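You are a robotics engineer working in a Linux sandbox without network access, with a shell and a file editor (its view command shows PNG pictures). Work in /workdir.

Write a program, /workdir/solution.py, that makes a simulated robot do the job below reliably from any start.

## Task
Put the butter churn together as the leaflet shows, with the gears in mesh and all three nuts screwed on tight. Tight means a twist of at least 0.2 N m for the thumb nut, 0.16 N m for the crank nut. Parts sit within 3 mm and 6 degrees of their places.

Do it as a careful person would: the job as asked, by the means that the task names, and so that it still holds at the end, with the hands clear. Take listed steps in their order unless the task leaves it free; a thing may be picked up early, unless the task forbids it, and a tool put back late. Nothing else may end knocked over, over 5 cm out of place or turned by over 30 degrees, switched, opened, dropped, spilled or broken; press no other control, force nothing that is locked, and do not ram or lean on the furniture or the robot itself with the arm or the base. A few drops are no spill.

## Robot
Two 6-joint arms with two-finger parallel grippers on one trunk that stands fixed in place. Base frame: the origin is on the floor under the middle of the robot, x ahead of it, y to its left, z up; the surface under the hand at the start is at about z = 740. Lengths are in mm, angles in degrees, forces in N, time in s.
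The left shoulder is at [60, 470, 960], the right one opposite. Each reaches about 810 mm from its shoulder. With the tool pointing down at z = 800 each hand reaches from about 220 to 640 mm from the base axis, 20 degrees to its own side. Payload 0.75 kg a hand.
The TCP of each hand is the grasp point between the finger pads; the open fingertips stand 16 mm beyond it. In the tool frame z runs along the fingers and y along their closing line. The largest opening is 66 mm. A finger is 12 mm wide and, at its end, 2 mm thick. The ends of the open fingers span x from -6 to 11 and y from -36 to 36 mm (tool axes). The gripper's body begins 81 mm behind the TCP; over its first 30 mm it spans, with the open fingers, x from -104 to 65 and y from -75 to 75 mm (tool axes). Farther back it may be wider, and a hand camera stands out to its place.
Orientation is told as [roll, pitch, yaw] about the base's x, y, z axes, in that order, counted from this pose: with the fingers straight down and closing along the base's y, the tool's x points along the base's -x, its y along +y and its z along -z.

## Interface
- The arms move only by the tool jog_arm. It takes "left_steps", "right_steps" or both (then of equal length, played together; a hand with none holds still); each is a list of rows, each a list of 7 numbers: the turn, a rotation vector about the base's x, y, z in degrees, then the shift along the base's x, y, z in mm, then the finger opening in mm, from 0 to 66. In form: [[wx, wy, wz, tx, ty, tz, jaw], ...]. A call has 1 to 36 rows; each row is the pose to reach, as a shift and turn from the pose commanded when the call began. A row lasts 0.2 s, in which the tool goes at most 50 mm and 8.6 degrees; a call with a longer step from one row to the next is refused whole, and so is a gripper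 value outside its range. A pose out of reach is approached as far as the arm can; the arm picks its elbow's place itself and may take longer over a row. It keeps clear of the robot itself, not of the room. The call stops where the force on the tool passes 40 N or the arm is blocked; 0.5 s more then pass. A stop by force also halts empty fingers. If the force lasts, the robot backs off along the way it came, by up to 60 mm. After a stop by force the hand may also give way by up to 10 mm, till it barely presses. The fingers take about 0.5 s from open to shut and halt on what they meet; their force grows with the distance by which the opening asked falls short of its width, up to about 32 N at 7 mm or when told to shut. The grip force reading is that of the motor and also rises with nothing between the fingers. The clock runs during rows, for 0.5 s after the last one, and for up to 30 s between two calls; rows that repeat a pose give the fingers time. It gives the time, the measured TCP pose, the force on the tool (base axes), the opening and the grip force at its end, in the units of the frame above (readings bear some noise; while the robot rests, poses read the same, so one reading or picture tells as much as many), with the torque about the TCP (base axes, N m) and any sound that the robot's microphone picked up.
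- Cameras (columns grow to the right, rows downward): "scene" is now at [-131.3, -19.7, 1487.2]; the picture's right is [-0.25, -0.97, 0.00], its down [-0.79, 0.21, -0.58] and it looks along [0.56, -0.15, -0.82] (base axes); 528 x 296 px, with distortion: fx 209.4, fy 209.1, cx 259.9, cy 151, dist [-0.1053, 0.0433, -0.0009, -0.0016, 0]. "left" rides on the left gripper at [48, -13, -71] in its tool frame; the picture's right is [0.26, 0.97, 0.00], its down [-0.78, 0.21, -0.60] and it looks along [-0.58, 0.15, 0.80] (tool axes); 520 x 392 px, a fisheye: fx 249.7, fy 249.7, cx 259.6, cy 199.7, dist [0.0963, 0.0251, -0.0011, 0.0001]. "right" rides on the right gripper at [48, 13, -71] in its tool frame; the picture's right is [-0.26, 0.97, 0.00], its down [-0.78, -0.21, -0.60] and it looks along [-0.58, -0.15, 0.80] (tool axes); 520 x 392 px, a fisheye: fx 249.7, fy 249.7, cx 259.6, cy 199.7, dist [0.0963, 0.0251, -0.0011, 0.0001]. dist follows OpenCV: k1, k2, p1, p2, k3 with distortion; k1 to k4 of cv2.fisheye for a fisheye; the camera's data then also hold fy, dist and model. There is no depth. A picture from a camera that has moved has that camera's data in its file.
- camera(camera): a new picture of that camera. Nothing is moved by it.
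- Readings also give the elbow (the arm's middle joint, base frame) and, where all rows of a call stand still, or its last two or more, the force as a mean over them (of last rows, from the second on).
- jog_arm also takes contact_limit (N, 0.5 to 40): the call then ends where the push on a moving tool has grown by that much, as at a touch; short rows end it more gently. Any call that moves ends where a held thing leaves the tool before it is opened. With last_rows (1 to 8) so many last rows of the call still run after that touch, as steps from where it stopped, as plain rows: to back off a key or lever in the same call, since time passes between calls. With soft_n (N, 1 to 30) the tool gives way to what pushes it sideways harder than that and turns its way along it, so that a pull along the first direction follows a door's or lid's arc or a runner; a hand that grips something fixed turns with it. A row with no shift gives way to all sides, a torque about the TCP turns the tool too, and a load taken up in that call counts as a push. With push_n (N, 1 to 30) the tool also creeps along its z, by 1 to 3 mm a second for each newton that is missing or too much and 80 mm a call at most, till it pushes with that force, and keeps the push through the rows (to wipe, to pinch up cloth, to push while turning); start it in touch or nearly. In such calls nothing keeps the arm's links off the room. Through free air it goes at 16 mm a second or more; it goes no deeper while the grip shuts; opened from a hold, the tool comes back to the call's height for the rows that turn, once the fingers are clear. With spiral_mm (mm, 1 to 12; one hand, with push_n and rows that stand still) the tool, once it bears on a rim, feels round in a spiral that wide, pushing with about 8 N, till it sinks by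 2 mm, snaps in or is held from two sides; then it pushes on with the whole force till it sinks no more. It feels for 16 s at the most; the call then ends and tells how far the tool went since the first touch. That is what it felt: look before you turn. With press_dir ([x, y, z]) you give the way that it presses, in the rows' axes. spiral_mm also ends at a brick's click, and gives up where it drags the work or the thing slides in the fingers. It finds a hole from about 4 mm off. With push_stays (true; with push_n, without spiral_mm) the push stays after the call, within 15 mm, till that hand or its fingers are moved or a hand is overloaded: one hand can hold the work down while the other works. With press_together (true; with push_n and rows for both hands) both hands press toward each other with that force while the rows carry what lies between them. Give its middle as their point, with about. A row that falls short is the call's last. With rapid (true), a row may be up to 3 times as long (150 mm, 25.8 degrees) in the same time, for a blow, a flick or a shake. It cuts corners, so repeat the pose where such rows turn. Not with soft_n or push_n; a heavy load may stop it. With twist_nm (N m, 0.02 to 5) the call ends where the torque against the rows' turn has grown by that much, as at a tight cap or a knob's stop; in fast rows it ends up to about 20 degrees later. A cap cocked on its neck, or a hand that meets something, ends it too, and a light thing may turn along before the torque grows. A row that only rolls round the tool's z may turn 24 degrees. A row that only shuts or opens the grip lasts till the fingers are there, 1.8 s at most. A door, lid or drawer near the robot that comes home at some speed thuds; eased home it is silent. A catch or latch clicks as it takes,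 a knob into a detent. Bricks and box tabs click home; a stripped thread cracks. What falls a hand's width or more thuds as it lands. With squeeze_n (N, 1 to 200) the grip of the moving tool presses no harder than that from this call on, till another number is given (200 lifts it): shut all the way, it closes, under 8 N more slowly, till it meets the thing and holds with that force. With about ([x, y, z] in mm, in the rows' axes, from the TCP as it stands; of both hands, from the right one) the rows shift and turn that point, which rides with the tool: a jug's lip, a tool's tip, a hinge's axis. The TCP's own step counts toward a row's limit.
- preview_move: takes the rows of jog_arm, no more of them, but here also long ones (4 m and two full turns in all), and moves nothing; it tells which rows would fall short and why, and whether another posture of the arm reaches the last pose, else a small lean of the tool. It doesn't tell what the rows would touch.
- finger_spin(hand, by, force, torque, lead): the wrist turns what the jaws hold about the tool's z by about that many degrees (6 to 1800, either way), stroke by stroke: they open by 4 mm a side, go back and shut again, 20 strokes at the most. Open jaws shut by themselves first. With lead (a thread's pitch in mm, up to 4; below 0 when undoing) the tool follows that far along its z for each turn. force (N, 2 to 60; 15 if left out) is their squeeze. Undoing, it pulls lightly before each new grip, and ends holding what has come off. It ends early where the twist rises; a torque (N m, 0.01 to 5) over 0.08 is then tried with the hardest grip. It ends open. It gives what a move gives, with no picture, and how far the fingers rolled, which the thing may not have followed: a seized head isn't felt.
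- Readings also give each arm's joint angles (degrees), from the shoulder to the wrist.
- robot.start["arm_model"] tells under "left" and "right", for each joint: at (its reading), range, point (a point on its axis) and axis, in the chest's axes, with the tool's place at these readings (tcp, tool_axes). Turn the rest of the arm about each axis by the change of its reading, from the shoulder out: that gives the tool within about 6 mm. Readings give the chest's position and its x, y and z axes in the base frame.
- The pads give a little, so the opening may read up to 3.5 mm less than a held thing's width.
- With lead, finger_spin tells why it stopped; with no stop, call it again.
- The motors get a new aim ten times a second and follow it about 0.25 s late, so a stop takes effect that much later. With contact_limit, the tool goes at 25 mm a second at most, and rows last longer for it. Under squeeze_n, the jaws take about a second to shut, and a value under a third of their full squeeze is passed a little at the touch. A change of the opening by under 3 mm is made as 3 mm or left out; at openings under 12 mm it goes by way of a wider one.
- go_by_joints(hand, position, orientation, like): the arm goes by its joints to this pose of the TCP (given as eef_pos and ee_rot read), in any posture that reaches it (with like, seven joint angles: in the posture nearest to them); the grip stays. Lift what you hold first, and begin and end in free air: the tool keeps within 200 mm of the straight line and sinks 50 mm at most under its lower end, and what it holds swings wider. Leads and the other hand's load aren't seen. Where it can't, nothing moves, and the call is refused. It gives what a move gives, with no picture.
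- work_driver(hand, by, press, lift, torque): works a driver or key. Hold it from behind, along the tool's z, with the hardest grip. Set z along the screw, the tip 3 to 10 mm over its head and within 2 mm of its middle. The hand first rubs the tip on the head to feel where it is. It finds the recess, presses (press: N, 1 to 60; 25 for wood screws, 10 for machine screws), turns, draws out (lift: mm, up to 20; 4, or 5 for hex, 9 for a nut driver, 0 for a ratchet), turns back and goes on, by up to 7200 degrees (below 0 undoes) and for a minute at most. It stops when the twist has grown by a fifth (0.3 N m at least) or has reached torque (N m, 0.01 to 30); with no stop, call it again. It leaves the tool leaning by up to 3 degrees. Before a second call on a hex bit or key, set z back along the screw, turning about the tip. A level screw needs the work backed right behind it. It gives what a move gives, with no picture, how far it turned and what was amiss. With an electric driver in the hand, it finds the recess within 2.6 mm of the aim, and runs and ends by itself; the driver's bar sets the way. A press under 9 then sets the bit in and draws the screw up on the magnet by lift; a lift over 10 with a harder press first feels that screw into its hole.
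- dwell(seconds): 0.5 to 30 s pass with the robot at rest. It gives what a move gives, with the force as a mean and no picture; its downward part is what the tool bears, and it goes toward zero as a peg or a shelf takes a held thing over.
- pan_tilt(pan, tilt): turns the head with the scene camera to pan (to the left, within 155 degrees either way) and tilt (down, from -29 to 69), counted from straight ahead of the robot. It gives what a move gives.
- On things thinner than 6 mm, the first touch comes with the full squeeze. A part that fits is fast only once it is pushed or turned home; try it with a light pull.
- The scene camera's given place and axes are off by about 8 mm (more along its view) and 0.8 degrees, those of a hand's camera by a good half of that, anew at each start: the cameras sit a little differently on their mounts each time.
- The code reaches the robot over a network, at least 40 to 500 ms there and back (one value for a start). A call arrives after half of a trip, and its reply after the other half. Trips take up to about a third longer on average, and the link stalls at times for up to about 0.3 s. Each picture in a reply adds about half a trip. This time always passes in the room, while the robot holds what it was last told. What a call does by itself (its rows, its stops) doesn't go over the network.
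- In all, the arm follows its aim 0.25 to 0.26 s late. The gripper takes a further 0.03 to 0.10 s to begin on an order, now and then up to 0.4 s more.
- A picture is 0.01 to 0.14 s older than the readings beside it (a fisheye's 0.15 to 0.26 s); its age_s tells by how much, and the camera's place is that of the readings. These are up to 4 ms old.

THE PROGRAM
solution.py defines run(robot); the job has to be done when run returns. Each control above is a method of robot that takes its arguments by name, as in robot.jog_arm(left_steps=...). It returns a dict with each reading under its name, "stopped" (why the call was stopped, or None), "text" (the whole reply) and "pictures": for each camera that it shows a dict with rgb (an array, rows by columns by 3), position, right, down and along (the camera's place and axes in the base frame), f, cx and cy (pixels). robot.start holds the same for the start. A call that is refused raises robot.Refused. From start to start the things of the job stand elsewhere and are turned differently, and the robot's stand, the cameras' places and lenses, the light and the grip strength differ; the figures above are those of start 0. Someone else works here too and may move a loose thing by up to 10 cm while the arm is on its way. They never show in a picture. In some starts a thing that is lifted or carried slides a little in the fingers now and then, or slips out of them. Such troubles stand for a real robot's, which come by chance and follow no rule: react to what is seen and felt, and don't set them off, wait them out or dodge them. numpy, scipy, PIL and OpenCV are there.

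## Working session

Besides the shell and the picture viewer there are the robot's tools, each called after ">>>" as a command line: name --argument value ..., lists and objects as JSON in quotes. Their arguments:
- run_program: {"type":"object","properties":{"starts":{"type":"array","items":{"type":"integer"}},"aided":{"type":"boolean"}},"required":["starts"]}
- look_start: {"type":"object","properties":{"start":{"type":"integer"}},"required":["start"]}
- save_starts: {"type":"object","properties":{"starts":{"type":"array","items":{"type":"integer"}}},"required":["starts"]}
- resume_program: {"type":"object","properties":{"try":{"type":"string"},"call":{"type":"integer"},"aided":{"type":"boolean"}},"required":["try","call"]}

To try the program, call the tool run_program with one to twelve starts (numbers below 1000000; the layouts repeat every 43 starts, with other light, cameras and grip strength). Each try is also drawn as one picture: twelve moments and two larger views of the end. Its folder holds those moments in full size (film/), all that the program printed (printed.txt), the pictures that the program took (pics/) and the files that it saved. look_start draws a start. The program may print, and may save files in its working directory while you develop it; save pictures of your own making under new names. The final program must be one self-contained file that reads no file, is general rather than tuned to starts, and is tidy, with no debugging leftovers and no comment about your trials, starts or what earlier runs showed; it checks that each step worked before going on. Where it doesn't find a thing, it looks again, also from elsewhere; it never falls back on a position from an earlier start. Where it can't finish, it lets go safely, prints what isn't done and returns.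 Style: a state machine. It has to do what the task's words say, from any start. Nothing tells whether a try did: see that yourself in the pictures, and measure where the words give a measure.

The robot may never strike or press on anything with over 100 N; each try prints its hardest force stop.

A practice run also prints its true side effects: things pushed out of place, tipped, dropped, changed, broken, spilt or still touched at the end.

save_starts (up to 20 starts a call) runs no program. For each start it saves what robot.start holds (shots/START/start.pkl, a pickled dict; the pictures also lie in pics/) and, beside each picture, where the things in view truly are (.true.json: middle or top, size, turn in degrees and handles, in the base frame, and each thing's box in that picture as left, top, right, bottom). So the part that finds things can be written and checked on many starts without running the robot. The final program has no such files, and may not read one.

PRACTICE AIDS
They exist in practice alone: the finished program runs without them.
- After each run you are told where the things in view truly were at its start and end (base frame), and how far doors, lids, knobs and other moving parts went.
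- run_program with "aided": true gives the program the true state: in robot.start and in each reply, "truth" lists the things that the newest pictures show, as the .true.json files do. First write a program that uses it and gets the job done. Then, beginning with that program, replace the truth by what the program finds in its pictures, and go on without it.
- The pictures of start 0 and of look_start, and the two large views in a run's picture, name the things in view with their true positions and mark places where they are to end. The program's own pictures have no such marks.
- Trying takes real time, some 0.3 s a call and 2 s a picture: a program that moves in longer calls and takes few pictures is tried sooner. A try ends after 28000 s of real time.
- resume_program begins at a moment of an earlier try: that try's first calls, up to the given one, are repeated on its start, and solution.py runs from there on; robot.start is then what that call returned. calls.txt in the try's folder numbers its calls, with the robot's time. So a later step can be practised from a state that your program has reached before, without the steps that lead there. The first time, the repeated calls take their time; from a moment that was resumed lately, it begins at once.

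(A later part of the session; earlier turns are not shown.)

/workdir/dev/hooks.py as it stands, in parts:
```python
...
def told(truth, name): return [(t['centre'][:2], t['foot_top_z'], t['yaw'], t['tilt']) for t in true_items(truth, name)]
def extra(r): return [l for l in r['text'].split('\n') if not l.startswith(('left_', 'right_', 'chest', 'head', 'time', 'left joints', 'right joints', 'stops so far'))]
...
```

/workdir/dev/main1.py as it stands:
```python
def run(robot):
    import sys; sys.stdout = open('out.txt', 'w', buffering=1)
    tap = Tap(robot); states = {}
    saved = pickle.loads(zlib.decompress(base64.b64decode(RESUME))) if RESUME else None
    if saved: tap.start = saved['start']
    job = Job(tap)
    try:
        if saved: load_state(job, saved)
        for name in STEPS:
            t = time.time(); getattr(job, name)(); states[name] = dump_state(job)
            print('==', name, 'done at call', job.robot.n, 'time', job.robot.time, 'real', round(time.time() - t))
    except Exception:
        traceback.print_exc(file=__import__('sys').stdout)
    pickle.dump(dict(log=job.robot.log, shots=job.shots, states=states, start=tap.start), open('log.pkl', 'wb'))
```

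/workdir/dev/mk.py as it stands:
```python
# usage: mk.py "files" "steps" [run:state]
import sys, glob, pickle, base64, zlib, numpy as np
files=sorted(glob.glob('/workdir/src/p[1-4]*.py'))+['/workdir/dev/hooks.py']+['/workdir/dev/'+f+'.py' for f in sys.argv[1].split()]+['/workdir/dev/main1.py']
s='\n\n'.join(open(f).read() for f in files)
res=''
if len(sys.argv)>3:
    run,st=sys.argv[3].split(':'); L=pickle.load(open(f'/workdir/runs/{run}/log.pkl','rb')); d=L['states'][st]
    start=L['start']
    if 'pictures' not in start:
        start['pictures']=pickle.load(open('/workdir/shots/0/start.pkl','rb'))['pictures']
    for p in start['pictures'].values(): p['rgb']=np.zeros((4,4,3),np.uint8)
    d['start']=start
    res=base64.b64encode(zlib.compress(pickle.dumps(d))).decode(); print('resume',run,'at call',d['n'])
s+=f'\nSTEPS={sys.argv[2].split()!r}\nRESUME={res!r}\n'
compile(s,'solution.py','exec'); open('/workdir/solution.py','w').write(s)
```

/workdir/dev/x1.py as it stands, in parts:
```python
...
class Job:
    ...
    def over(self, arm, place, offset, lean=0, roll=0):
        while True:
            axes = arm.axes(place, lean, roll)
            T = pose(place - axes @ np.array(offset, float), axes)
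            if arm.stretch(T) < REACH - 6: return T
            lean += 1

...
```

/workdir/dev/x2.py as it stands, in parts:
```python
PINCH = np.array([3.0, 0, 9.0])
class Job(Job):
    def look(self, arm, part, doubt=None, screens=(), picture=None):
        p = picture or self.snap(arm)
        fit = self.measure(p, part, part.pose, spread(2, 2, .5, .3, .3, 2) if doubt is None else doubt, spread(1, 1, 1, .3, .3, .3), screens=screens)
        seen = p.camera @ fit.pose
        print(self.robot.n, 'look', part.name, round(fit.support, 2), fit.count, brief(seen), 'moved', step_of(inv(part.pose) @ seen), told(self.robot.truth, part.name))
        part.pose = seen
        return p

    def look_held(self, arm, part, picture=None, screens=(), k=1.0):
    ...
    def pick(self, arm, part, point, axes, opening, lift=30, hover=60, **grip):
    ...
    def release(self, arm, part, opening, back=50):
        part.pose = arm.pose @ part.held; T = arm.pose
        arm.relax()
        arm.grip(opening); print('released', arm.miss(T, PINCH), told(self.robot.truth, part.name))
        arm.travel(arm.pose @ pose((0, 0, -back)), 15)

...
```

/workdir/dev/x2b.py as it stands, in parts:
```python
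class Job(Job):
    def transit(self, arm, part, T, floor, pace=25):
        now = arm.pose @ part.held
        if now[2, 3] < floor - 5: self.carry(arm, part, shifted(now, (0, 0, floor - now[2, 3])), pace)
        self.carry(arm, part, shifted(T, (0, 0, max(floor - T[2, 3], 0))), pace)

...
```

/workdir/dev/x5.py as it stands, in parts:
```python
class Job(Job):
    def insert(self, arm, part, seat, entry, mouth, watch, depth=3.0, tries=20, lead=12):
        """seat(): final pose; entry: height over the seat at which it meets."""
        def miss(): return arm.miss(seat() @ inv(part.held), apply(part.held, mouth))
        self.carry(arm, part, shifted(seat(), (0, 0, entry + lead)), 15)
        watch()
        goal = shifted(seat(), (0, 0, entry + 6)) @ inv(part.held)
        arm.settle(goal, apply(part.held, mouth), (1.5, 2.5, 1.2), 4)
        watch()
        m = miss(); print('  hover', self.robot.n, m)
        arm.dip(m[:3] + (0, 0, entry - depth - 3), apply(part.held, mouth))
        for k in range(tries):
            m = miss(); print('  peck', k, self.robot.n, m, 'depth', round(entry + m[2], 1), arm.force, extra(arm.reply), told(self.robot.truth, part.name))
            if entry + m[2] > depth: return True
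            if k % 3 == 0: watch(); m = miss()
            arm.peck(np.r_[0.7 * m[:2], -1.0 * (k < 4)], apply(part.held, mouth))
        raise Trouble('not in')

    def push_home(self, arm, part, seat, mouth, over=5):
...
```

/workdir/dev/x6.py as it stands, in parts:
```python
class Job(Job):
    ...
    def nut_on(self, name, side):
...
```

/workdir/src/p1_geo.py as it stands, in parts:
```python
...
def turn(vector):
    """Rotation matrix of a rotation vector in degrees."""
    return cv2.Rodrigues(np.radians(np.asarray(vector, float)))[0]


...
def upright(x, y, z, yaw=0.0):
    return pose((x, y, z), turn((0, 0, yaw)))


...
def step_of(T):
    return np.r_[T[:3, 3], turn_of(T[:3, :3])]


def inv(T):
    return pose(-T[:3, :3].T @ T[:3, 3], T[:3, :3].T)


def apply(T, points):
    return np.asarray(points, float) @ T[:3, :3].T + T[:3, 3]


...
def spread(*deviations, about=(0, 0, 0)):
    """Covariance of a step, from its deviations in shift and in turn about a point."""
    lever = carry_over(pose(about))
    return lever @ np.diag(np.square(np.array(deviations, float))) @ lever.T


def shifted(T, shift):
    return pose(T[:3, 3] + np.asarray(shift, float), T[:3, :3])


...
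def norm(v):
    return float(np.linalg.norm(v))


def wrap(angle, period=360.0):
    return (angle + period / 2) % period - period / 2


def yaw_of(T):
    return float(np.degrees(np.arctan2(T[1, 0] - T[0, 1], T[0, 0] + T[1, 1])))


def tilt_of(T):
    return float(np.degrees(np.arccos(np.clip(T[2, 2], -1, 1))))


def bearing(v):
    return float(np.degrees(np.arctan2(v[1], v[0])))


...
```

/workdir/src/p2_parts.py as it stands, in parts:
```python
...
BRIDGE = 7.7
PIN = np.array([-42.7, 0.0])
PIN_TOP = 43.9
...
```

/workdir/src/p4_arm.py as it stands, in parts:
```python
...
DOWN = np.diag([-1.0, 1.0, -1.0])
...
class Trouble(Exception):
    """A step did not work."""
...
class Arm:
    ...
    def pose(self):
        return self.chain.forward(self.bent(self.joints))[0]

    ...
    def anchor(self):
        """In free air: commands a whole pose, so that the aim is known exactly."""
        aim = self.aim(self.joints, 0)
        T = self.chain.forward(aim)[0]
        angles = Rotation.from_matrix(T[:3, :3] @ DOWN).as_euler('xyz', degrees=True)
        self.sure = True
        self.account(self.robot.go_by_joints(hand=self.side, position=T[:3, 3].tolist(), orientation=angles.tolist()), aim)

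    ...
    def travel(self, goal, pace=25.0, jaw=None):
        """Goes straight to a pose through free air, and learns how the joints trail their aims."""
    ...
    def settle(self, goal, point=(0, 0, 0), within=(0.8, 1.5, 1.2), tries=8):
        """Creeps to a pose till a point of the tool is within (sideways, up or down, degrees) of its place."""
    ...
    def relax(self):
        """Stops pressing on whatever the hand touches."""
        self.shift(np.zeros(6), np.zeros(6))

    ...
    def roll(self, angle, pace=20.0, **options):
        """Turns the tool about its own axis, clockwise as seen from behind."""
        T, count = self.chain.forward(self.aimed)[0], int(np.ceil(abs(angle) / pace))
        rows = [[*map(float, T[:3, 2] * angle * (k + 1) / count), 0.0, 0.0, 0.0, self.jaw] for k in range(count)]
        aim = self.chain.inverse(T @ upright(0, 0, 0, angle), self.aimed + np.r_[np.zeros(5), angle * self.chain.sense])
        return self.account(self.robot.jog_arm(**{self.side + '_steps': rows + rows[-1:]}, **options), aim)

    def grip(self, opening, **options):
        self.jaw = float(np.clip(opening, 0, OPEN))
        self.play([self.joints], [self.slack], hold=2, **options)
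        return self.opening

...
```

```bash
cd /workdir; cat runs/021_start0/out.txt | cut -c1-220 | grep -v "look\|tight2"; grep tight2 runs/021_start0/out.txt | cut -c1-90 | awk 'NR%3==0'
```

```text
anchor [-0.    0.36  0.33  0.02 -0.15  0.06] [ 0.   -0.36 -0.33 -0.02  0.15 -0.06] []
[-0.66 -0.86 -5.13  0.15  0.13  0.03]
settled 4 [-0.33 -0.22  0.32  0.29  0.52 -0.15]
grip 26.8 31.1 [ 0.46 -0.98  0.28  0.1   0.32 -0.04] []
239 held second thumb nut 0.68 118 change [-0.57  0.68  0.02 -1.03  0.57 -0.03] (549.4,-390.7,775.1 yaw 9.0 tilt 1.6) open 26.8 [([593.0, -408.0], [746.0, 761.0], -90.0, 0), ([546.0, -395.0], [778.0, 793.0], 178.0, 0)]
242 held second thumb nut 0.79 117 change [-0.19  0.11  0.48  0.35 -0.21 -0.01] (319.9,-112.2,929.4 yaw 53.7 tilt 0.4) open 26.8 [([593.0, -408.0], [746.0, 761.0], -90.0, 0), ([320.0, -115.0], [929.0, 944.0], -137.0, 1)]
stud [ 320.72 -111.1   889.65] [ 321.65 -113.3   889.18]
244 held second thumb nut 0.82 117 change [-0.05  0.02  0.03 -0.    0.24 -0.  ] (320.7,-112.5,896.7 yaw 54.5 tilt 0.3) open 26.8 [([593.0, -408.0], [746.0, 761.0], -90.0, 0), ([321.0, -116.0], [896.0, 912.0], -136.0, 1)]
stud [ 320.08 -110.5   889.54] [ 321.48 -112.32  888.16]
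246 held second thumb nut 0.82 116 change [ 0.06 -0.06 -0.07 -0.18 -0.03  0.  ] (322.5,-112.5,894.5 yaw 54.6 tilt 0.4) open 26.8 [([593.0, -408.0], [746.0, 761.0], -90.0, 0), ([323.0, -116.0], [894.0, 910.0], -136.0, 1)]
stud [ 320.05 -110.84  889.35] [ 321.16 -112.57  888.15]
  hover 246 [ -1.25  -0.05 -14.18   0.31   0.25  -0.68]
  peck 0 247 [-0.23 -0.84 -7.55  0.69 -0.51 -0.48] depth 0.3 [-4.7 -6.3  6.1] [] [([593.0, -408.0], [746.0, 761.0], -90.0, 0), ([322.0, -115.0], [888.0, 903.0], -135.0, 0)]
248 held second thumb nut 0.7 116 change [-0.4  -0.01  0.21 -0.39  0.26 -0.01] (321.3,-112.0,888.1 yaw 54.4 tilt 1.2) open 26.8 [([593.0, -408.0], [746.0, 761.0], -90.0, 0), ([322.0, -115.0], [888.0, 903.0], -135.0, 0)]
stud [ 319.97 -110.85  889.15] [ 321.47 -112.51  888.29]
250 held second thumb nut 0.68 116 change [-0.05 -0.    0.05 -0.16  0.1  -0.  ] (321.3,-112.0,888.1 yaw 54.5 tilt 1.3) open 26.8 [([593.0, -408.0], [746.0, 761.0], -90.0, 0), ([322.0, -115.0], [888.0, 903.0], -135.0, 0)]
stud [ 320.09 -110.72  889.16] [ 321.51 -112.49  888.25]
== nut1 done at call 250 time 434.6 real 25
251 fwd j5 159.3 slack [ 0.11  1.05  0.46 -0.   -1.25  0.74] twist -0.107 F [-5.1 -6.9 10.2] tip [ 321.18 -112.78  889.03] tilt 1.1 open 26.6 31.4 [] [([322.0, -115.0], [887.0, 902.0], 71.0, 0)]
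253 open j5 159.3 slack [-0.02  0.03 -0.02  0.18 -0.17  0.  ] twist -0.017 F [ 3.   3.3 -2.2] tip [ 321.14 -113.64  889.15] tilt 1.0 open 36.7 0.1 [] [([322.0, -115.0], [887.0, 902.0], 71.0, 0)]
258 settled j5 -159.9 slack [ 0.06  0.91  0.11 -0.07 -0.04  0.04] twist 0.071 F [-2.7 -1.7  1.2] tip [ 320.66 -112.22  894.28] tilt 1.3 open 36.7 0.1 [] [([322.0, -115.0], [887.0, 902.0], 71.0, 0)]
259 shut j5 -160.0 slack [-0.03  0.76  0.07 -0.02 -0.31  0.12] twist 0.033 F [-2.7 -2.3  0.6] tip [ 319.44 -113.07  892.96] tilt 1.4 open 27.0 12.9 [] [([322.0, -115.0], [887.0, 902.0], 71.0, 0)]
260 fwd j5 159.6 slack [ 0.08  0.54  0.27  0.09 -0.46  0.47] twist -0.138 F [-0.3 -2.3 -0.2] tip [ 320.56 -113.52  892.17] tilt 1.4 open 26.8 15.6 [] [([322.0, -115.0], [886.0, 901.0], 109.0, 0)]
262 open j5 159.6 slack [-0.01 -0.03  0.11  0.02 -0.4   0.05] twist 0.036 F [-1.5 -1.8 -2.3] tip [ 319.95 -114.23  892.45] tilt 1.6 open 36.7 0.1 [] [([322.0, -115.0], [886.0, 901.0], 109.0, 0)]
266 settled j5 -159.0 slack [ 0.07  0.7   0.01 -0.32 -0.48  0.03] twist 0.106 F [-5.4 -5.5  0.4] tip [ 320.95 -112.81  891.56] tilt 1.0 open 36.7 0.1 [] [([322.0, -115.0], [886.0, 901.0], 109.0, 0)]
267 shut j5 -159.0 slack [-0.04  0.69  0.09 -0.07 -0.22  0.05] twist 0.06 F [-4.9 -4.5  0.2] tip [ 321.82 -111.69  891.84] tilt 0.6 open 27.4 12.0 [] [([322.0, -115.0], [886.0, 901.0], 109.0, 0)]
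268 fwd j5 159.5 slack [-0.13  0.54  0.07 -0.07 -0.19  0.58] twist -0.125 F [-1.3 -0.7  1. ] tip [ 321.2  -111.42  890.63] tilt 0.7 open 27.4 12.6 [] [([322.0, -115.0], [885.0, 900.0], 151.0, 0)]
270 open j5 159.5 slack [-0.01  0.09 -0.11  0.2   0.09 -0.08] twist 0.024 F [ 1.2  2.7 -1.4] tip [ 321.57 -111.9   890.77] tilt 0.5 open 37.2 0.1 [] [([322.0, -115.0], [885.0, 900.0], 151.0, 0)]
271 settled j5 -159.8 slack [ 0.04  0.11 -0.01  0.11 -0.38 -0.25] twist 0.106 F [-3.6 -2.1 -2.7] tip [ 320.95 -112.93  891.43] tilt 0.8 open 37.2 0.0 [] [([322.0, -115.0], [885.0, 900.0], 151.0, 0)]
272 shut j5 -159.9 slack [-0.03  0.08  0.12  0.08 -0.26 -0.21] twist 0.05 F [-2.9 -2.6  0.1] tip [ 321.13 -111.65  891.85] tilt 0.7 open 27.2 12.7 [] [([322.0, -115.0], [885.0, 900.0], 151.0, 0)]
273 fwd j5 159.3 slack [-0.01  0.04  0.07  0.05 -0.23  0.48] twist -0.147 F [0.7 0.7 0.8] tip [ 321.02 -111.77  891.33] tilt 0.7 open 26.4 14.4 [] [([322.0, -115.0], [884.0, 899.0], -164.0, 0)]
275 open j5 159.3 slack [-0.01 -0.01  0.01  0.01 -0.31 -0.04] twist 0.065 F [-1.5 -1.7 -1.9] tip [ 320.32 -112.68  891.31] tilt 0.9 open 36.5 0.1 [] [([322.0, -115.0], [884.0, 899.0], -164.0, 0)]
279 settled j5 -159.8 slack [ 0.06  0.98  0.06 -0.01  0.15  0.22] twist 0.055 F [-2.4 -1.6  1.5] tip [ 320.8  -111.95  890.95] tilt 1.1 open 36.5 0.1 [] [([322.0, -115.0], [884.0, 899.0], -164.0, 0)]
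280 shut j5 -159.9 slack [-0.02  0.77  0.14  0.14 -0.21  0.27] twist -0.126 F [-1.9 -3.9  2.1] tip [ 320.01 -112.8   889.75] tilt 1.4 open 27.2 12.8 [] [([322.0, -115.0], [884.0, 899.0], -163.0, 0)]
281 fwd j5 159.8 slack [ 0.14  0.53  0.35  0.01 -0.47  0.5 ] twist -0.112 F [-3.8 -5.5 -0.2] tip [ 320.65 -113.29  889.01] tilt 1.7 open 27.2 12.5 [] [([322.0, -115.0], [883.0, 898.0], -125.0, 0)]
283 open j5 159.8 slack [ 0.03 -0.05  0.13  0.18 -0.23 -0.05] twist -0.024 F [-1.4  0.1 -2.6] tip [ 321.2  -113.93  889.24] tilt 1.7 open 37.2 0.0 [] [([322.0, -115.0], [883.0, 898.0], -125.0, 0)]
286 settled j5 -159.2 slack [-0.03  0.8  -0.13  0.11 -0.03  0.04] twist -0.043 F [-4.4 -4.6  0.2] tip [ 320.65 -112.18  889.59] tilt 0.8 open 37.2 0.1 [] [([322.0, -115.0], [883.0, 898.0], -125.0, 0)]
287 shut j5 -159.2 slack [-0.02  0.78 -0.12  0.11 -0.02  0.05] twist 0.042 F [-2.9 -3.2  0.9] tip [ 320.75 -112.18  889.49] tilt 0.8 open 27.2 15.7 [] [([322.0, -115.0], [883.0, 898.0], -125.0, 0)]
288 fwd j5 159.6 slack [ 0.05  0.53  0.19  0.   -0.35  0.39] twist -0.12 F [-2.5 -3.6  1.1] tip [ 320.99 -112.06  889.05] tilt 1.0 open 27.2 15.4 [] [([322.0, -115.0], [882.0, 897.0], -81.0, 0)]
290 open j5 159.6 slack [ 0.04  0.09 -0.09  0.14 -0.07  0.09] twist 0.0 F [-0.4 -0.9 -1.6] tip [ 321.25 -113.09  889.28] tilt 0.9 open 37.0 0.1 [] [([322.0, -115.0], [882.0, 897.0], -81.0, 0)]
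297 settled j5 -159.2 slack [-0.    0.78  0.1   0.02 -0.45  0.01] twist -0.013 F [-4.  -5.4 -0.2] tip [ 321.17 -112.08  889.31] tilt 0.7 open 37.0 0.0 [] [([322.0, -115.0], [882.0, 897.0], -81.0, 0)]
298 shut j5 -159.2 slack [-0.03  0.75  0.15  0.02 -0.47 -0.03] twist 0.027 F [-5.2 -5.4  0.1] tip [ 321.06 -111.78  889.31] tilt 0.7 open 26.4 15.7 [] [([322.0, -115.0], [882.0, 897.0], -81.0, 0)]
299 fwd j5 159.2 slack [-0.27  0.59  0.37 -0.17  0.6   0.76] twist -0.135 F [ 0.8  2.6 -0.4] tip [ 322.07 -106.26  889.16] tilt 1.3 open 25.1 13.6 [] [([322.0, -117.0], [881.0, 896.0], -9.0, 0)]
301 open j5 159.2 slack [ 0.02  0.01  0.05  0.14 -0.12 -0.04] twist -0.006 F [ 2.6  4.  -0.8] tip [ 322.53 -106.78  889.48] tilt 1.1 open 36.9 0.0 [] [([322.0, -117.0], [881.0, 896.0], -9.0, 0)]
308 settled j5 -155.4 slack [ 4.31  1.25  0.96  1.77  0.53 -0.54] twist 0.302 F [10.5 -5.3  7.5] tip [ 352.31 -132.35  891.5 ] tilt 1.8 open 35.3 0.2 [] []
309 shut j5 -155.8 slack [ 1.08  0.91  0.56  0.71 -0.39 -0.13] twist 0.089 F [ 1.8 -1.7  3.5] tip [ 326.2  -119.13  886.85] tilt 0.8 open 0.0 25.2 [] []
310 fwd j5 159.7 slack [ 0.22  0.61  0.22  0.23 -0.09  0.15] twist -0.1 F [-1.3 -2.6  0.6] tip [ 318.82 -115.23  882.91] tilt 1.0 open 0.0 25.4 [] []
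312 open j5 159.7 slack [-0.79  0.25 -0.06 -0.35 -0.73 -0.01] twist 0.058 F [-2.5 -0.8  0.6] tip [ 311.28 -113.24  884.6 ] tilt 1.5 open 36.3 0.0 [] []
315 settled j5 -159.8 slack [-0.02  0.66  0.08  0.08 -0.04  0.05] twist 0.025 F [-4.4 -4.8 -0.4] tip [ 320.92 -112.53  885.56] tilt 0.8 open 37.0 0.1 [] []
316 shut j5 -159.8 slack [-0.03  0.46  0.28  0.07 -0.35  0.03] twist 0.034 F [-4.5 -3.6 -0.1] tip [ 320.69 -112.72  884.94] tilt 1.1 open 0.0 0.0 [] []
317 fwd j5 159.6 slack [ 0.03  0.44  0.18  0.13 -0.1   0.37] twist -0.066 F [0.7 1.2 1. ] tip [ 321.42 -112.77  884.36] tilt 0.9 open 0.0 0.0 [] []
319 open j5 159.7 slack [-0.45  0.01  0.1  -0.28 -0.84 -0.01] twist 0.035 F [-3.7 -2.2 -1.6] tip [ 316.29 -112.23  884.95] tilt 1.7 open 36.7 0.0 [] []
321 settled j5 -159.9 slack [ 0.02  0.02  0.06  0.3  -0.07  0.23] twist -0.045 F [-1.9 -1.3 -2.1] tip [ 321.32 -112.79  886.96] tilt 1.0 open 37.0 0.1 [] []
322 shut j5 -160.0 slack [ 0.06 -0.    0.36  0.11 -0.27  0.31] twist -0.094 F [-1.4 -1.6 -0.8] tip [ 321.56 -111.87  888.23] tilt 1.0 open 0.0 0.1 [] []
323 fwd j5 160.0 slack [ 0.05  0.03  0.39  0.14 -0.25  0.26] twist -0.103 F [ 1.   1.7 -0.2] tip [ 321.78 -111.64  888.64] tilt 0.9 open 0.0 0.0 [] []
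325 open j5 160.0 slack [ 0.01  0.06  0.   -0.03 -0.28 -0.  ] twist 0.025 F [ 1.   1.2 -1.1] tip [ 321.18 -112.43  889.12] tilt 1.1 open 37.0 0.2 [] []
331 settled j5 -159.7 slack [ 0.    0.84  0.11 -0.08 -0.54 -0.14] twist 0.079 F [-3.9 -4.   0.5] tip [ 320.72 -112.21  887.  ] tilt 0.8 open 37.0 0.1 [] []
332 shut j5 -159.9 slack [ 0.11  0.72  0.11 -0.04 -0.35  0.07] twist 0.056 F [-2.9 -1.8  0. ] tip [ 321.82 -112.27  886.11] tilt 0.8 open 0.2 0.1 [] []
333 fwd j5 159.7 slack [ 0.09  0.56  0.18  0.14 -0.15  0.33] twist -0.079 F [-0.9 -2.1  0.5] tip [ 322.76 -111.82  885.15] tilt 0.6 open 0.2 0.1 [] []
335 open j5 159.7 slack [-0.02  0.03 -0.03 -0.1  -0.03  0.02] twist 0.018 F [ 4.   3.8 -0.3] tip [ 322.23 -111.73  885.23] tilt 0.7 open 36.9 0.2 [] []
340 settled j5 -159.7 slack [ 0.1   0.07  0.01 -0.36 -0.36  0.14] twist 0.09 F [-1.4 -0.7 -1.2] tip [ 320.58 -112.13  887.09] tilt 1.3 open 37.0 0.1 [] []
341 shut j5 -159.6 slack [ 0.08  0.07  0.16  0.03 -0.43  0.09] twist 0.033 F [-0.8 -1.  -1.8] tip [ 321.91 -112.39  887.78] tilt 0.9 open 0.4 0.0 [] []
342 fwd j5 159.3 slack [ 0.12  0.04  0.34 -0.01 -0.4   0.78] twist -0.062 F [-0.2  0.5 -0.9] tip [ 322.71 -111.52  888.48] tilt 1.0 open 0.4 0.0 [] []
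344 open j5 159.3 slack [ 0.02  0.07  0.   -0.1  -0.1  -0.05] twist 0.068 F [ 0.3  1.1 -1.8] tip [ 322.39 -111.64  889.06] tilt 1.1 open 37.4 0.0 [] []
348 settled j5 -159.5 slack [-0.   -0.01  0.04  0.32 -0.03  0.03] twist -0.081 F [ 3.7  3.7 -0.4] tip [ 321.95 -111.47  885.41] tilt 1.2 open 37.4 0.0 [] []
349 shut j5 -159.6 slack [ 0.02  0.05  0.01 -0.02 -0.05  0.17] twist 0.043 F [ 0.7  2.5 -1.1] tip [ 321.05 -110.97  885.74] tilt 1.5 open 0.0 24.7 [] []
351 open j5 -159.6 slack [ 0.01  0.04 -0.   -0.04 -0.13  0.01] twist 0.056 F [-0.7 -1.2 -1. ] tip [ 320.75 -111.31  886.02] tilt 1.5 open 37.0 0.1 [] []
352 settled j5 -0.6 slack [ 0.01  0.07 -0.02  0.09 -0.36  0.61] twist -0.117 F [-0.9 -1.  -1.6] tip [ 320.49 -112.27  886.13] tilt 1.5 open 37.0 0.1 [] []
353 shut j5 -0.5 slack [ 0.01  0.12 -0.07  0.08 -0.26  0.52] twist -0.101 F [-0.2  0.7 -2.1] tip [ 320.6  -112.14  886.34] tilt 1.5 open 0.0 25.1 [] []
374 eased j5 18.5 slack [ 0.18  0.2   0.17  0.05 -0.24 -0.45] twist 0.077 F [ 0.3 -0.2 -0.3] tip [ 322.53 -111.62  888.16] tilt 1.4 open 0.0 25.7 [] []
375 open j5 18.3 slack [ 0.13  0.25  0.12  0.08 -0.15 -0.31] twist 0.099 F [1.5 1.2 0.5] tip [ 322.35 -111.39  888.27] tilt 1.4 open 37.0 0.0 [] []
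== spin done at call 376 time 742.6 real 125
356 tight2 j5 2.6 slack [ 0.04  0.13 -0.01  0.21 -0.35  0.39] twist -0.154 F [-0.1 -0.5 -2
359 tight2 j5 5.4 slack [ 0.09  0.1   0.13 -0.07 -0.09  0.65] twist -0.141 F [2.1 2.8 0. ]
362 tight2 j5 8.3 slack [ 0.1   0.11  0.17 -0.06 -0.18  0.74] twist -0.117 F [ 0.9 -0.3 -0
365 tight2 j5 11.3 slack [ 0.13  0.17  0.11  0.05 -0.13  0.73] twist -0.131 F [2.3 3.2 0.6
368 tight2 j5 14.4 slack [ 0.16  0.19  0.1  -0.06 -0.04  0.59] twist -0.121 F [1.9 0.6 0.2
371 tight2 j5 17.7 slack [ 0.16  0.24  0.09 -0.07 -0.32  0.36] twist -0.136 F [-1.4 -2.7 -
```

```bash
cd /workdir; cat > dev/x7.py <<'E'
class Job(Job):
    def screw(self, arm, nut, travel, lift, opening, tight):
        centre = (arm.pose @ nut.held)[:3, 3]; turned = 0
        def say(t): print(self.robot.n, t, 'j5', round(arm.joints[5], 1), 'slack', arm.slack, 'twist', round(arm.twist, 3), 'tip', apply(arm.pose, (0, 0, 16.2)), 'tilt', round(180 - tilt_of(arm.pose), 1), 'open', arm.opening, [e[:60] for e in extra(arm.reply)], [t[1:3] for t in told(self.robot.truth, nut.name) if norm(t[0] - centre[:2]) < 20], round(turned))
        def centred(within):
            goal = upright(*centre[:2], centre[2] - min(1.25 * turned / 360, travel) + lift + 16.2, yaw_of(arm.pose @ pose(axes=DOWN))) @ pose(axes=DOWN)
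            if not arm.settle(goal, PINCH, within, 8): print('unsettled', arm.miss(goal, PINCH))
        def regrip(j5):
            arm.relax(); arm.grip(opening); centred((2, 2.5, 3))
            arm.roll(j5 - arm.joints[5], 23); centred((1.0, 1.5, 1.5))
            arm.grip(0); say('shut')
            if arm.opening < 20: raise Trouble('no nut')
        for k in range(14):
            j = arm.joints[5]; left = travel * 288 - 150 - turned
            r = arm.roll(min(160 - j, left), 16, twist_nm=0.15) if left > 20 else arm.roll(min(160 - j, 170), 5, twist_nm=0.12)
            turned += arm.joints[5] - j; say('fwd')
            if r['stopped']: break
            if arm.joints[5] > 140: regrip(-160)
        if arm.joints[5] > 130: regrip(100)
        for k in range(12):
            arm.roll(2.0); say('tight2')
            if abs(arm.twist) > tight: break
        arm.relax(); arm.grip(opening); say('open')
        arm.travel(shifted(arm.pose, (0, 0, 50)), 15); nut.pose = upright(*centre[:2], centre[2] - travel)
        self.look(arm, nut); arm.anchor()

    def spin1(self): PINCH[0] = 0; self.screw(self.right, self.parts['second thumb nut'], 7.1, 5.5, 40, 0.45)
    def nut2(self): self.nut_on('first thumb nut', 1)
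    def spin2(self): PINCH[0] = 0; self.screw(self.right, self.parts['first thumb nut'], 7.1, 5.5, 40, 0.45)

    def under(self, part): return [self.parts[n] for n in ('bridge', 'lid')] + [part]

    def small(self):
        PINCH[0] = 3
        arm, gear, bridge, paddle = self.right, self.parts['small gear'], self.parts['bridge'], self.parts['paddle']
        arm.travel(self.over(arm, apply(paddle.pose, (0, 0, 141)), (0, 0, 45), 0), 30)
        p = self.look(arm, bridge); self.look(arm, paddle, spread(1, 1, 1, .5, .5, 6), picture=p, screens=[bridge, self.parts['lid']])
        h = bearing(gear.pose[:3, 3] - arm.chain.shoulder); axes = turn((0, 0, h)) @ DOWN
        arm.travel(pose(apply(gear.pose, (0, 0, 180)), axes), 40)
        self.pick(arm, gear, (0, 0, 17.5), axes, 36, lift=30, hover=70)
        h2 = bearing(paddle.pose[:3, 3] - arm.chain.shoulder); natural = yaw_of(gear.pose) + h2 - h
        def seat(): return upright(*apply(paddle.pose, (0, 0, 141))[:2], bridge.pose[2, 3] + BRIDGE, natural + wrap(yaw_of(paddle.pose) - natural, 90))
        def watch():
            p = self.look_held(arm, gear, k=.5); gear.pose = p.tool @ gear.held
            self.look(arm, bridge, picture=p, screens=[gear]); self.look(arm, paddle, spread(1, 1, 1, .3, .3, 1), picture=p, screens=self.under(gear))
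        self.transit(arm, gear, shifted(seat(), (0, 0, 45)), 935); watch()
        self.insert(arm, gear, seat, 18.5, (0, 0, 0), watch, depth=3, rolls=True)
        self.push_home(arm, gear, seat(), (0, 0, 0)); self.look_held(arm, gear, k=.5)
        self.release(arm, gear, 34, 40)
        p = self.look(arm, gear); self.look(arm, bridge, picture=p, screens=[gear]); print(step_of(inv(bridge.pose) @ gear.pose))

    def large(self):
        arm, gear, bridge, small = self.right, self.parts['large gear'], self.parts['bridge'], self.parts['small gear']
        arm.travel(shifted(arm.pose, (0, 0, 30)))
        h = bearing(gear.pose[:3, 3] - arm.chain.shoulder); axes = turn((0, 0, h)) @ DOWN
        arm.travel(pose(apply(gear.pose, (0, 0, 190)), axes), 40)
        self.pick(arm, gear, (0, 0, 19), axes, 40, lift=30, hover=70)
        h2 = bearing(apply(bridge.pose, (*PIN, 0)) - arm.chain.shoulder); natural = yaw_of(gear.pose) + h2 - h
        def seat():
            place = apply(bridge.pose, (*PIN, BRIDGE)); line = bearing(small.pose[:3, 3] - place)
            a = wrap(yaw_of(small.pose) - line, 30)
            return upright(*place, natural + wrap(line - a * 12 / 30 - natural, 12))
        def watch():
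            p = self.look_held(arm, gear, k=.5); gear.pose = p.tool @ gear.held
            self.look(arm, bridge, picture=p, screens=[gear, small])
        self.transit(arm, gear, shifted(seat(), (0, 0, 55)), 935); watch()
        self.insert(arm, gear, seat, 36.2, (0, 0, 0), watch, depth=3)
        self.push_home(arm, gear, seat(), (0, 0, 0)); self.look_held(arm, gear, k=.5)
        self.release(arm, gear, 38, 40)
        p = self.look(arm, gear); self.look(arm, bridge, picture=p, screens=[gear, small]); self.look(arm, small, picture=p, screens=[gear]); print(step_of(inv(bridge.pose) @ gear.pose))

    def crank(self):
        arm, crank, gear, bridge = self.right, self.parts['crank'], self.parts['large gear'], self.parts['bridge']
        arm.travel(shifted(arm.pose, (0, 0, 30)))
        y = yaw_of(crank.pose); axes = turn((0, 0, y)) @ DOWN
        arm.travel(pose(apply(crank.pose, (0, 0, 210)), axes), 40)
        self.pick(arm, crank, (0, 0, 8), axes, 46, lift=30, hover=70)
        natural = bearing(gear.pose[:3, 3] - arm.chain.shoulder)
        def seat(): return upright(*apply(gear.pose, (0, 0, 20.7)), natural + wrap(yaw_of(gear.pose) - natural, 90))
        def watch():
            p = self.look_held(arm, crank, k=.5); crank.pose = p.tool @ crank.held
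            self.look(arm, gear, picture=p, screens=[crank])
        self.transit(arm, crank, shifted(seat(), (0, 0, 35)), 935); watch()
        self.insert(arm, crank, seat, 6.7, (0, 0, 0), watch, depth=3, rolls=True)
        self.push_home(arm, crank, seat(), (0, 0, 0)); self.look_held(arm, crank, k=.5)
        self.release(arm, crank, 44, 50)
        p = self.look(arm, crank); self.look(arm, gear, picture=p, screens=[crank]); print(step_of(inv(gear.pose) @ crank.pose))

    def nut3(self):
        arm, nut, gear, bridge, crank = self.right, self.parts['crank nut'], self.parts['large gear'], self.parts['bridge'], self.parts['crank']
        PINCH[0] = 0
        arm.travel(shifted(arm.pose, (0, 0, 30)))
        h = bearing(nut.pose[:3, 3] - arm.chain.shoulder); nut.pose = upright(*nut.pose[:3, 3], h); axes = turn((0, 0, h)) @ DOWN
        arm.travel(pose(apply(nut.pose, (0, 0, 220)), axes), 40)
        self.pick(arm, nut, (0, 0, 13), axes, 42, lift=30, hover=70)
        h = bearing(gear.pose[:3, 3] - arm.chain.shoulder)
        def seat(): return upright(*apply(gear.pose, (0, 0, 27.4)), h)
        def watch():
            p = self.look_held(arm, nut, k=.5); nut.pose = p.tool @ nut.held
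            self.look(arm, gear, picture=p, screens=[crank, nut]); self.look(arm, crank, picture=p, screens=[nut]); self.look(arm, bridge, picture=p, screens=[crank, nut, gear]); print(apply(gear.pose, (0, 0, 36)), apply(bridge.pose, (*PIN, PIN_TOP)))
        self.transit(arm, nut, shifted(seat(), (0, 0, 35)), 950); watch()
        try: self.insert(arm, nut, seat, 8.8, (0, 0, 0), watch, depth=2, tries=2)
        except Trouble: pass

    def spin3(self): PINCH[0] = 0; self.screw(self.right, self.parts['crank nut'], 3, 8.5, 34, 0.4)
E
python3 - <<'E'
s=open('/workdir/dev/x5.py').read()
s=s.replace("lead=12):","lead=12, rolls=False):")
s=s.replace("apply(part.held, mouth))\n        raise","apply(part.held, mouth), (-m[5] + rolls * (0, 0, 3, -3, 6, -6)[k % 6]) * arm.chain.sense)\n        raise")
open('/workdir/dev/x5.py','w').write(s)
E
python3 dev/mk.py "x1 x2 x2b x5 x6 x7" "spin1 nut2 spin2 small large crank nut3 spin3" 021_start0:nut1
```

```text
resume 021_start0 at call 250
```

>>> resume_program --try "021_start0" --call 250 --aided true

```text
start 0: the program ran to its end; ended at 884 s after 213 calls; force stops 0; side effects: churn pinion is still touched; picture: runs/022_start0/film.png
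truly, at the start (base frame, mm): churn frame middle [523.0, -60.0, 814.0], turned -90.0 degrees; churn jar middle [591.0, 101.0, 796.0], turned -90.0 degrees; churn paddle middle [589.0, 348.0, 817.0], turned -90.0 degrees; churn lid middle [589.0, 234.0, 759.0], turned -90.0 degrees; churn bridge middle [578.0, -280.0, 768.0], turned -90.0 degrees; small gear middle [538.0, -212.0, 754.0], turned -90.0 degrees; large gear middle [456.0, -228.0, 760.0], turned -90.0 degrees; crank middle [263.0, -429.0, 757.0], turned 99.0 degrees; thumb nut middle [593.0, -408.0, 753.0], turned -90.0 degrees; thumb nut middle [547.0, -394.0, 753.0], turned 178.0 degrees; crank nut middle [445.0, -313.0, 755.0], turned 26.0 degrees; enamel tray middle [518.0, -310.0, 747.0], turned -90.0 degrees; enamel tray middle [589.0, 220.0, 750.0], turned -90.0 degrees; butter churn leaflet middle [748.0, -60.0, 873.0], turned -90.0 degrees
truly, at the end (base frame, mm): churn frame middle [297.0, -53.0, 814.0], turned -87.0 degrees; churn jar middle [298.0, -55.0, 802.0], turned -131.0 degrees; churn paddle middle [298.0, -54.0, 829.0], turned -143.0 degrees; churn lid middle [298.0, -54.0, 859.0], turned -135.0 degrees; churn bridge middle [288.0, -54.0, 895.0], turned -87.0 degrees; small gear middle [305.0, -52.0, 908.0], turned -54.0 degrees; large gear middle [456.0, -228.0, 760.0], turned -90.0 degrees; crank middle [263.0, -429.0, 757.0], turned 99.0 degrees; thumb nut middle [315.0, 12.0, 888.0], turned 89.0 degrees; thumb nut middle [323.0, -115.0, 888.0], turned -13.0 degrees; crank nut middle [445.0, -313.0, 755.0], turned 26.0 degrees; coffee jug middle [627.0, 600.0, 975.0], turned 0.0 degrees; enamel tray middle [518.0, -310.0, 747.0], turned -90.0 degrees; enamel tray middle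 [590.0, 219.0, 750.0], turned -89.0 degrees; butter churn leaflet middle [748.0, -60.0, 873.0], turned -90.0 degrees
```

```bash
cd /workdir; cat runs/022_start0/out.txt | cut -c1-200 | grep -v " look\| shut \| held "
```

```text
251 fwd j5 159.4 slack [ 0.1   1.11  0.33 -0.05 -1.09  0.65] twist -0.153 tip [ 320.97 -112.65  888.92] tilt 1.1 open 26.6 [] [([887.0, 902.0], 71.0)] 155
262 fwd j5 159.3 slack [-0.05 -0.03  0.05  0.04 -0.3   0.73] twist -0.059 tip [ 321.   -111.92  892.72] tilt 1.2 open 26.2 [] [([886.0, 901.0], 109.0)] 474
269 fwd j5 159.5 slack [-0.06  0.65  0.08  0.01 -0.41  0.48] twist -0.096 tip [ 321.2  -112.23  891.53] tilt 1.1 open 27.0 [] [([885.0, 900.0], 149.0)] 793
274 fwd j5 159.1 slack [ 0.    0.04  0.08  0.01 -0.15  0.61] twist -0.107 tip [ 321.21 -112.34  892.23] tilt 1.1 open 26.2 [] [([884.0, 899.0], -163.0)] 1112
283 fwd j5 159.7 slack [ 0.03  0.78  0.08 -0.1  -0.23  0.42] twist -0.112 tip [ 321.   -111.61  889.79] tilt 1.3 open 26.8 [] [([883.0, 898.0], -125.0)] 1432
290 fwd j5 159.6 slack [-0.    0.71  0.17  0.02 -0.49  0.47] twist -0.147 tip [ 321.17 -111.94  888.87] tilt 1.5 open 27.0 [] [([882.0, 897.0], -83.0)] 1751
299 fwd j5 -15.9 slack [-0.04 -0.04 -0.32 -0.03 -0.4   0.59] twist -0.116 tip [ 321.34 -112.44  888.45] tilt 0.2 open 26.0 [] [([881.0, 896.0], 134.0)] 1894
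300 fwd j5 133.4 slack [ 0.1   1.22  0.74  0.03 -0.22  0.09] twist 0.313 tip [ 321.06 -111.51  888.07] tilt 0.1 open 26.2 ['stopped in row 31 (right hand): the torque grew by the amoun'] [([881.0, 896
unsettled [-0.63 -0.88 -6.26  0.21 -0.15 -0.55]
unsettled [-2.72 -1.91 -5.91 -1.   -0.34 -0.6 ]
321 tight2 j5 99.7 slack [ 0.68  1.04  1.28 -0.63 -1.12  2.52] twist -0.375 tip [ 323.12 -112.62  891.39] tilt 0.4 open 26.0 [] [([881.0, 896.0], -12.0)] 2044
322 tight2 j5 101.8 slack [ 0.62  1.04  1.25 -0.58 -1.07  2.45] twist -0.41 tip [ 322.93 -112.41  891.3 ] tilt 0.4 open 26.2 [] [([881.0, 896.0], -12.0)] 2044
323 tight2 j5 103.6 slack [ 0.52  1.08  1.24 -0.51 -0.98  2.62] twist -0.486 tip [ 322.65 -111.87  891.52] tilt 0.3 open 26.2 [] [([881.0, 896.0], -13.0)] 2044
325 open j5 102.4 slack [ 0.33  0.18  0.65 -0.66 -0.65  1.21] twist 0.072 tip [ 323.72 -110.82  896.1 ] tilt 1.0 open 40.3 [] [([881.0, 896.0], -13.0)] 2044
== spin1 done at call 328 time 599.3 real 80
anchor [ 0.01 -0.   -0.04 -0.08  0.14  0.22] [-0.01  0.    0.04  0.08 -0.14 -0.22] []
[ 4.56 -0.73 -2.53  0.12 -0.4  -0.03]
settled 2 [ 0.25 -0.54 -0.5   0.35 -0.6  -0.17]
grip 26.4 32.4 [-0.6  -0.71 -0.33  0.34 -0.3  -0.19] []
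stud [313.08  14.6  889.74] [312.5   13.85 888.39]
stud [312.96  15.25 890.29] [312.99  14.19 888.08]
stud [312.67  15.68 890.15] [311.96  14.99 890.41]
  hover 350 [-1.64 -0.39 -9.07  0.23 -0.6  -0.29]
  peck 0 351 [ 0.49 -0.11 -6.52  0.51 -1.26 -0.25] depth 1.3 [-5.4 -7.4  2.2] [] [([315.0, 12.0], [888.0, 903.0], -32.0, 0), ([323.0, -116.0], [881.0, 896.0], -13.0, 0)]
stud [312.05  15.43 890.34] [311.64  15.01 891.07]
stud [312.27  15.71 890.09] [311.73  15.08 891.07]
== nut2 done at call 354 time 643.7 real 25
355 fwd j5 159.7 slack [ 0.12  0.85  0.27 -0.2  -0.14  0.39] twist -0.121 tip [311.47  14.58 891.15] tilt 1.8 open 26.2 [] [([887.0, 902.0], 175.0)] 155
364 fwd j5 159.5 slack [-0.07 -0.04  0.17 -0.21  0.05  0.42] twist -0.144 tip [311.54  15.91 893.47] tilt 0.5 open 26.4 [] [([886.0, 901.0], -146.0)] 473
371 fwd j5 159.7 slack [ 0.04  0.46  0.26 -0.28 -0.22  0.34] twist -0.119 tip [311.58  15.62 892.23] tilt 0.7 open 26.8 [] [([885.0, 900.0], -103.0)] 792
378 fwd j5 159.4 slack [ 0.03  0.35  0.77 -0.41 -0.25  0.61] twist -0.177 tip [311.65  15.29 890.76] tilt 1.4 open 26.2 [] [([884.0, 899.0], -63.0)] 1112
386 fwd j5 159.5 slack [ 0.18 -0.06 -0.01 -0.33  0.14  0.59] twist -0.153 tip [311.51  14.68 888.65] tilt 1.0 open 26.8 [] [([883.0, 898.0], -23.0)] 1430
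394 fwd j5 159.5 slack [ 0.08  0.67  0.22 -0.24  0.15  0.69] twist -0.133 tip [311.55  15.76 888.36] tilt 1.4 open 26.2 [] [([882.0, 897.0], 23.0)] 1750
405 fwd j5 -14.5 slack [ 0.01  0.53  0.25 -0.19 -0.19  0.5 ] twist -0.138 tip [311.76  15.26 887.33] tilt 0.7 open 26.6 [] [([881.0, 896.0], -123.0)] 1894
406 fwd j5 129.1 slack [ 0.16  1.29  0.89 -0.18 -0.01  0.07] twist 0.18 tip [311.77  15.33 887.02] tilt 0.7 open 26.2 ['stopped in row 30 (right hand): the torque grew by the amoun'] [([881.0, 896.0],
407 tight2 j5 129.6 slack [ 0.12  1.25  0.95 -0.11 -0.06  1.52] twist -0.433 tip [311.69  15.42 887.04] tilt 0.7 open 26.2 [] [([881.0, 896.0], 91.0)] 2038
408 tight2 j5 131.5 slack [ 0.11  1.33  0.82 -0.08  0.08  1.71] twist -0.502 tip [311.7   15.45 887.05] tilt 0.6 open 26.2 [] [([881.0, 896.0], 89.0)] 2038
410 open j5 131.4 slack [ 0.    0.21  0.53 -0.04  0.1   0.08] twist 0.1 tip [312.92  18.12 891.81] tilt 0.7 open 40.3 [] [([881.0, 896.0], 89.0)] 2038
== spin2 done at call 413 time 775.7 real 62
[ 2.25 -1.11 -3.68  0.04 -0.29 -0.08]
settled 4 [ 0.54 -0.19  0.59  0.38  0.16 -0.34]
grip 17.9 32.1 [ 1.15  0.16  0.5   0.45 -0.02 -0.33] []
  hover 435 [ -3.55  -2.6  -25.04   0.01   0.09   0.42]
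  peck 0 436 [  0.24  -1.39 -18.06   1.19  -1.23   0.52] depth 0.4 [-4.9 -8.1  2.1] [] [([303.0, -50.0], [898.0, 917.0], -55.0, 3)]
  peck 1 438 [ -0.05  -2.32 -18.03   1.24  -0.64   0.15] depth 0.5 [-4.5 -7.9  3.5] [] [([305.0, -49.0], [898.0, 917.0], -54.0, 2)]
  peck 2 439 [  0.02  -0.96 -18.05   1.57  -0.71  -0.03] depth 0.5 [-2.7 -4.9  5.2] [] [([305.0, -50.0], [898.0, 917.0], -54.0, 2)]
  peck 3 440 [ -0.27  -0.98 -18.08   1.68  -0.55   2.87] depth 0.4 [-2.2 -1.8  7.3] [] [([305.0, -50.0], [898.0, 917.0], -57.0, 2)]
  peck 4 442 [  0.05   0.21 -18.01   1.75  -0.78  -2.93] depth 0.5 [-3.5 -7.2  5.8] [] [([305.0, -51.0], [898.0, 917.0], -51.0, 3)]
  peck 5 443 [ -0.03  -0.41 -18.12   1.66  -0.4    5.75] depth 0.4 [0.4 0.8 7.5] [] [([305.0, -50.0], [898.0, 917.0], -60.0, 2)]
  peck 6 444 [  0.87   1.45 -18.29   1.68  -0.88  -5.64] depth 0.2 [-3.9 -5.2  6.2] [] [([304.0, -52.0], [898.0, 917.0], -48.0, 3)]
  peck 7 446 [ -0.41  -0.73 -18.02   1.54  -0.55  -0.37] depth 0.5 [-1.2 -2.5  7.1] [] [([306.0, -50.0], [898.0, 917.0], -53.0, 2)]
  peck 8 447 [  0.35   0.24 -18.11   1.85  -0.75   0.06] depth 0.4 [-2.7 -5.4  6.9] [] [([305.0, -51.0], [898.0, 917.0], -54.0, 3)]
  peck 9 448 [ -0.05  -0.22 -18.12   1.66  -0.52   2.83] depth 0.4 [-3.1 -3.4  7.7] [] [([305.0, -51.0], [898.0, 917.0], -57.0, 2)]
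  peck 10 450 [ -0.32   0.25 -18.16   1.78  -0.58  -2.64] depth 0.3 [-4.9 -7.1  6.3] [] [([305.0, -51.0], [898.0, 917.0], -51.0, 3)]
  peck 11 451 [ -0.31  -0.78 -18.16   1.85  -0.39   5.76] depth 0.3 [-4.2 -7.8  7.2] [] [([305.0, -50.0], [898.0, 917.0], -60.0, 3)]
  peck 12 452 [  0.28   0.63 -18.13   1.79  -0.81  -5.83] depth 0.4 [-3.3 -5.8  7.3] [] [([305.0, -52.0], [898.0, 917.0], -48.0, 3)]
  peck 13 454 [ -0.27  -0.04 -18.     1.79  -0.62  -0.12] depth 0.5 [-3.7 -6.7  6.1] [] [([305.0, -51.0], [898.0, 917.0], -54.0, 3)]
  peck 14 455 [  0.67   0.6  -17.99   2.04  -0.78  -0.1 ] depth 0.5 [-4.5 -6.5  7.2] [] [([304.0, -52.0], [898.0, 917.0], -54.0, 3)]
  peck 15 456 [  0.6    0.05 -17.97   2.02  -0.79   3.11] depth 0.5 [-4.3 -7.4  6. ] [] [([304.0, -51.0], [898.0, 917.0], -57.0, 3)]
  peck 16 458 [ -0.62  -0.5  -17.97   1.93  -0.57  -2.7 ] depth 0.5 [-3.4 -6.7  7.2] [] [([305.0, -50.0], [898.0, 917.0], -51.0, 3)]
  peck 17 459 [ -0.27  -0.55 -17.97   1.91  -0.34   5.68] depth 0.5 [-2.4 -4.6  7. ] [] [([305.0, -50.0], [898.0, 917.0], -60.0, 2)]
  peck 18 460 [ -0.05   0.38 -17.86   2.15  -0.8   -5.78] depth 0.6 [-4.2 -8.7  7.2] [] [([305.0, -51.0], [898.0, 917.0], -48.0, 3)]
  peck 19 462 [  0.22  -0.9  -18.02   2.15  -0.46  -0.28] depth 0.5 [ 0.1 -0.3  8.7] [] [([305.0, -51.0], [898.0, 917.0], -54.0, 3)]
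Traceback (most recent call last):
  File "solution.py", line 1400, in run
    t = time.time(); getattr(job, name)(); states[name] = dump_state(job)
                     ~~~~~~~~~~~~~~~~~~^^
  File "solution.py", line 1330, in small
    self.insert(arm, gear, seat, 18.5, (0, 0, 0), watch, depth=3, rolls=True)
    ~~~~~~~~~~~^^^^^^^^^^^^^^^^^^^^^^^^^^^^^^^^^^^^^^^^^^^^^^^^^^^^^^^^^^^^^^
  File "solution.py", line 1200, in insert
    raise Trouble('not in')
<run_path>.Trouble: not in
```

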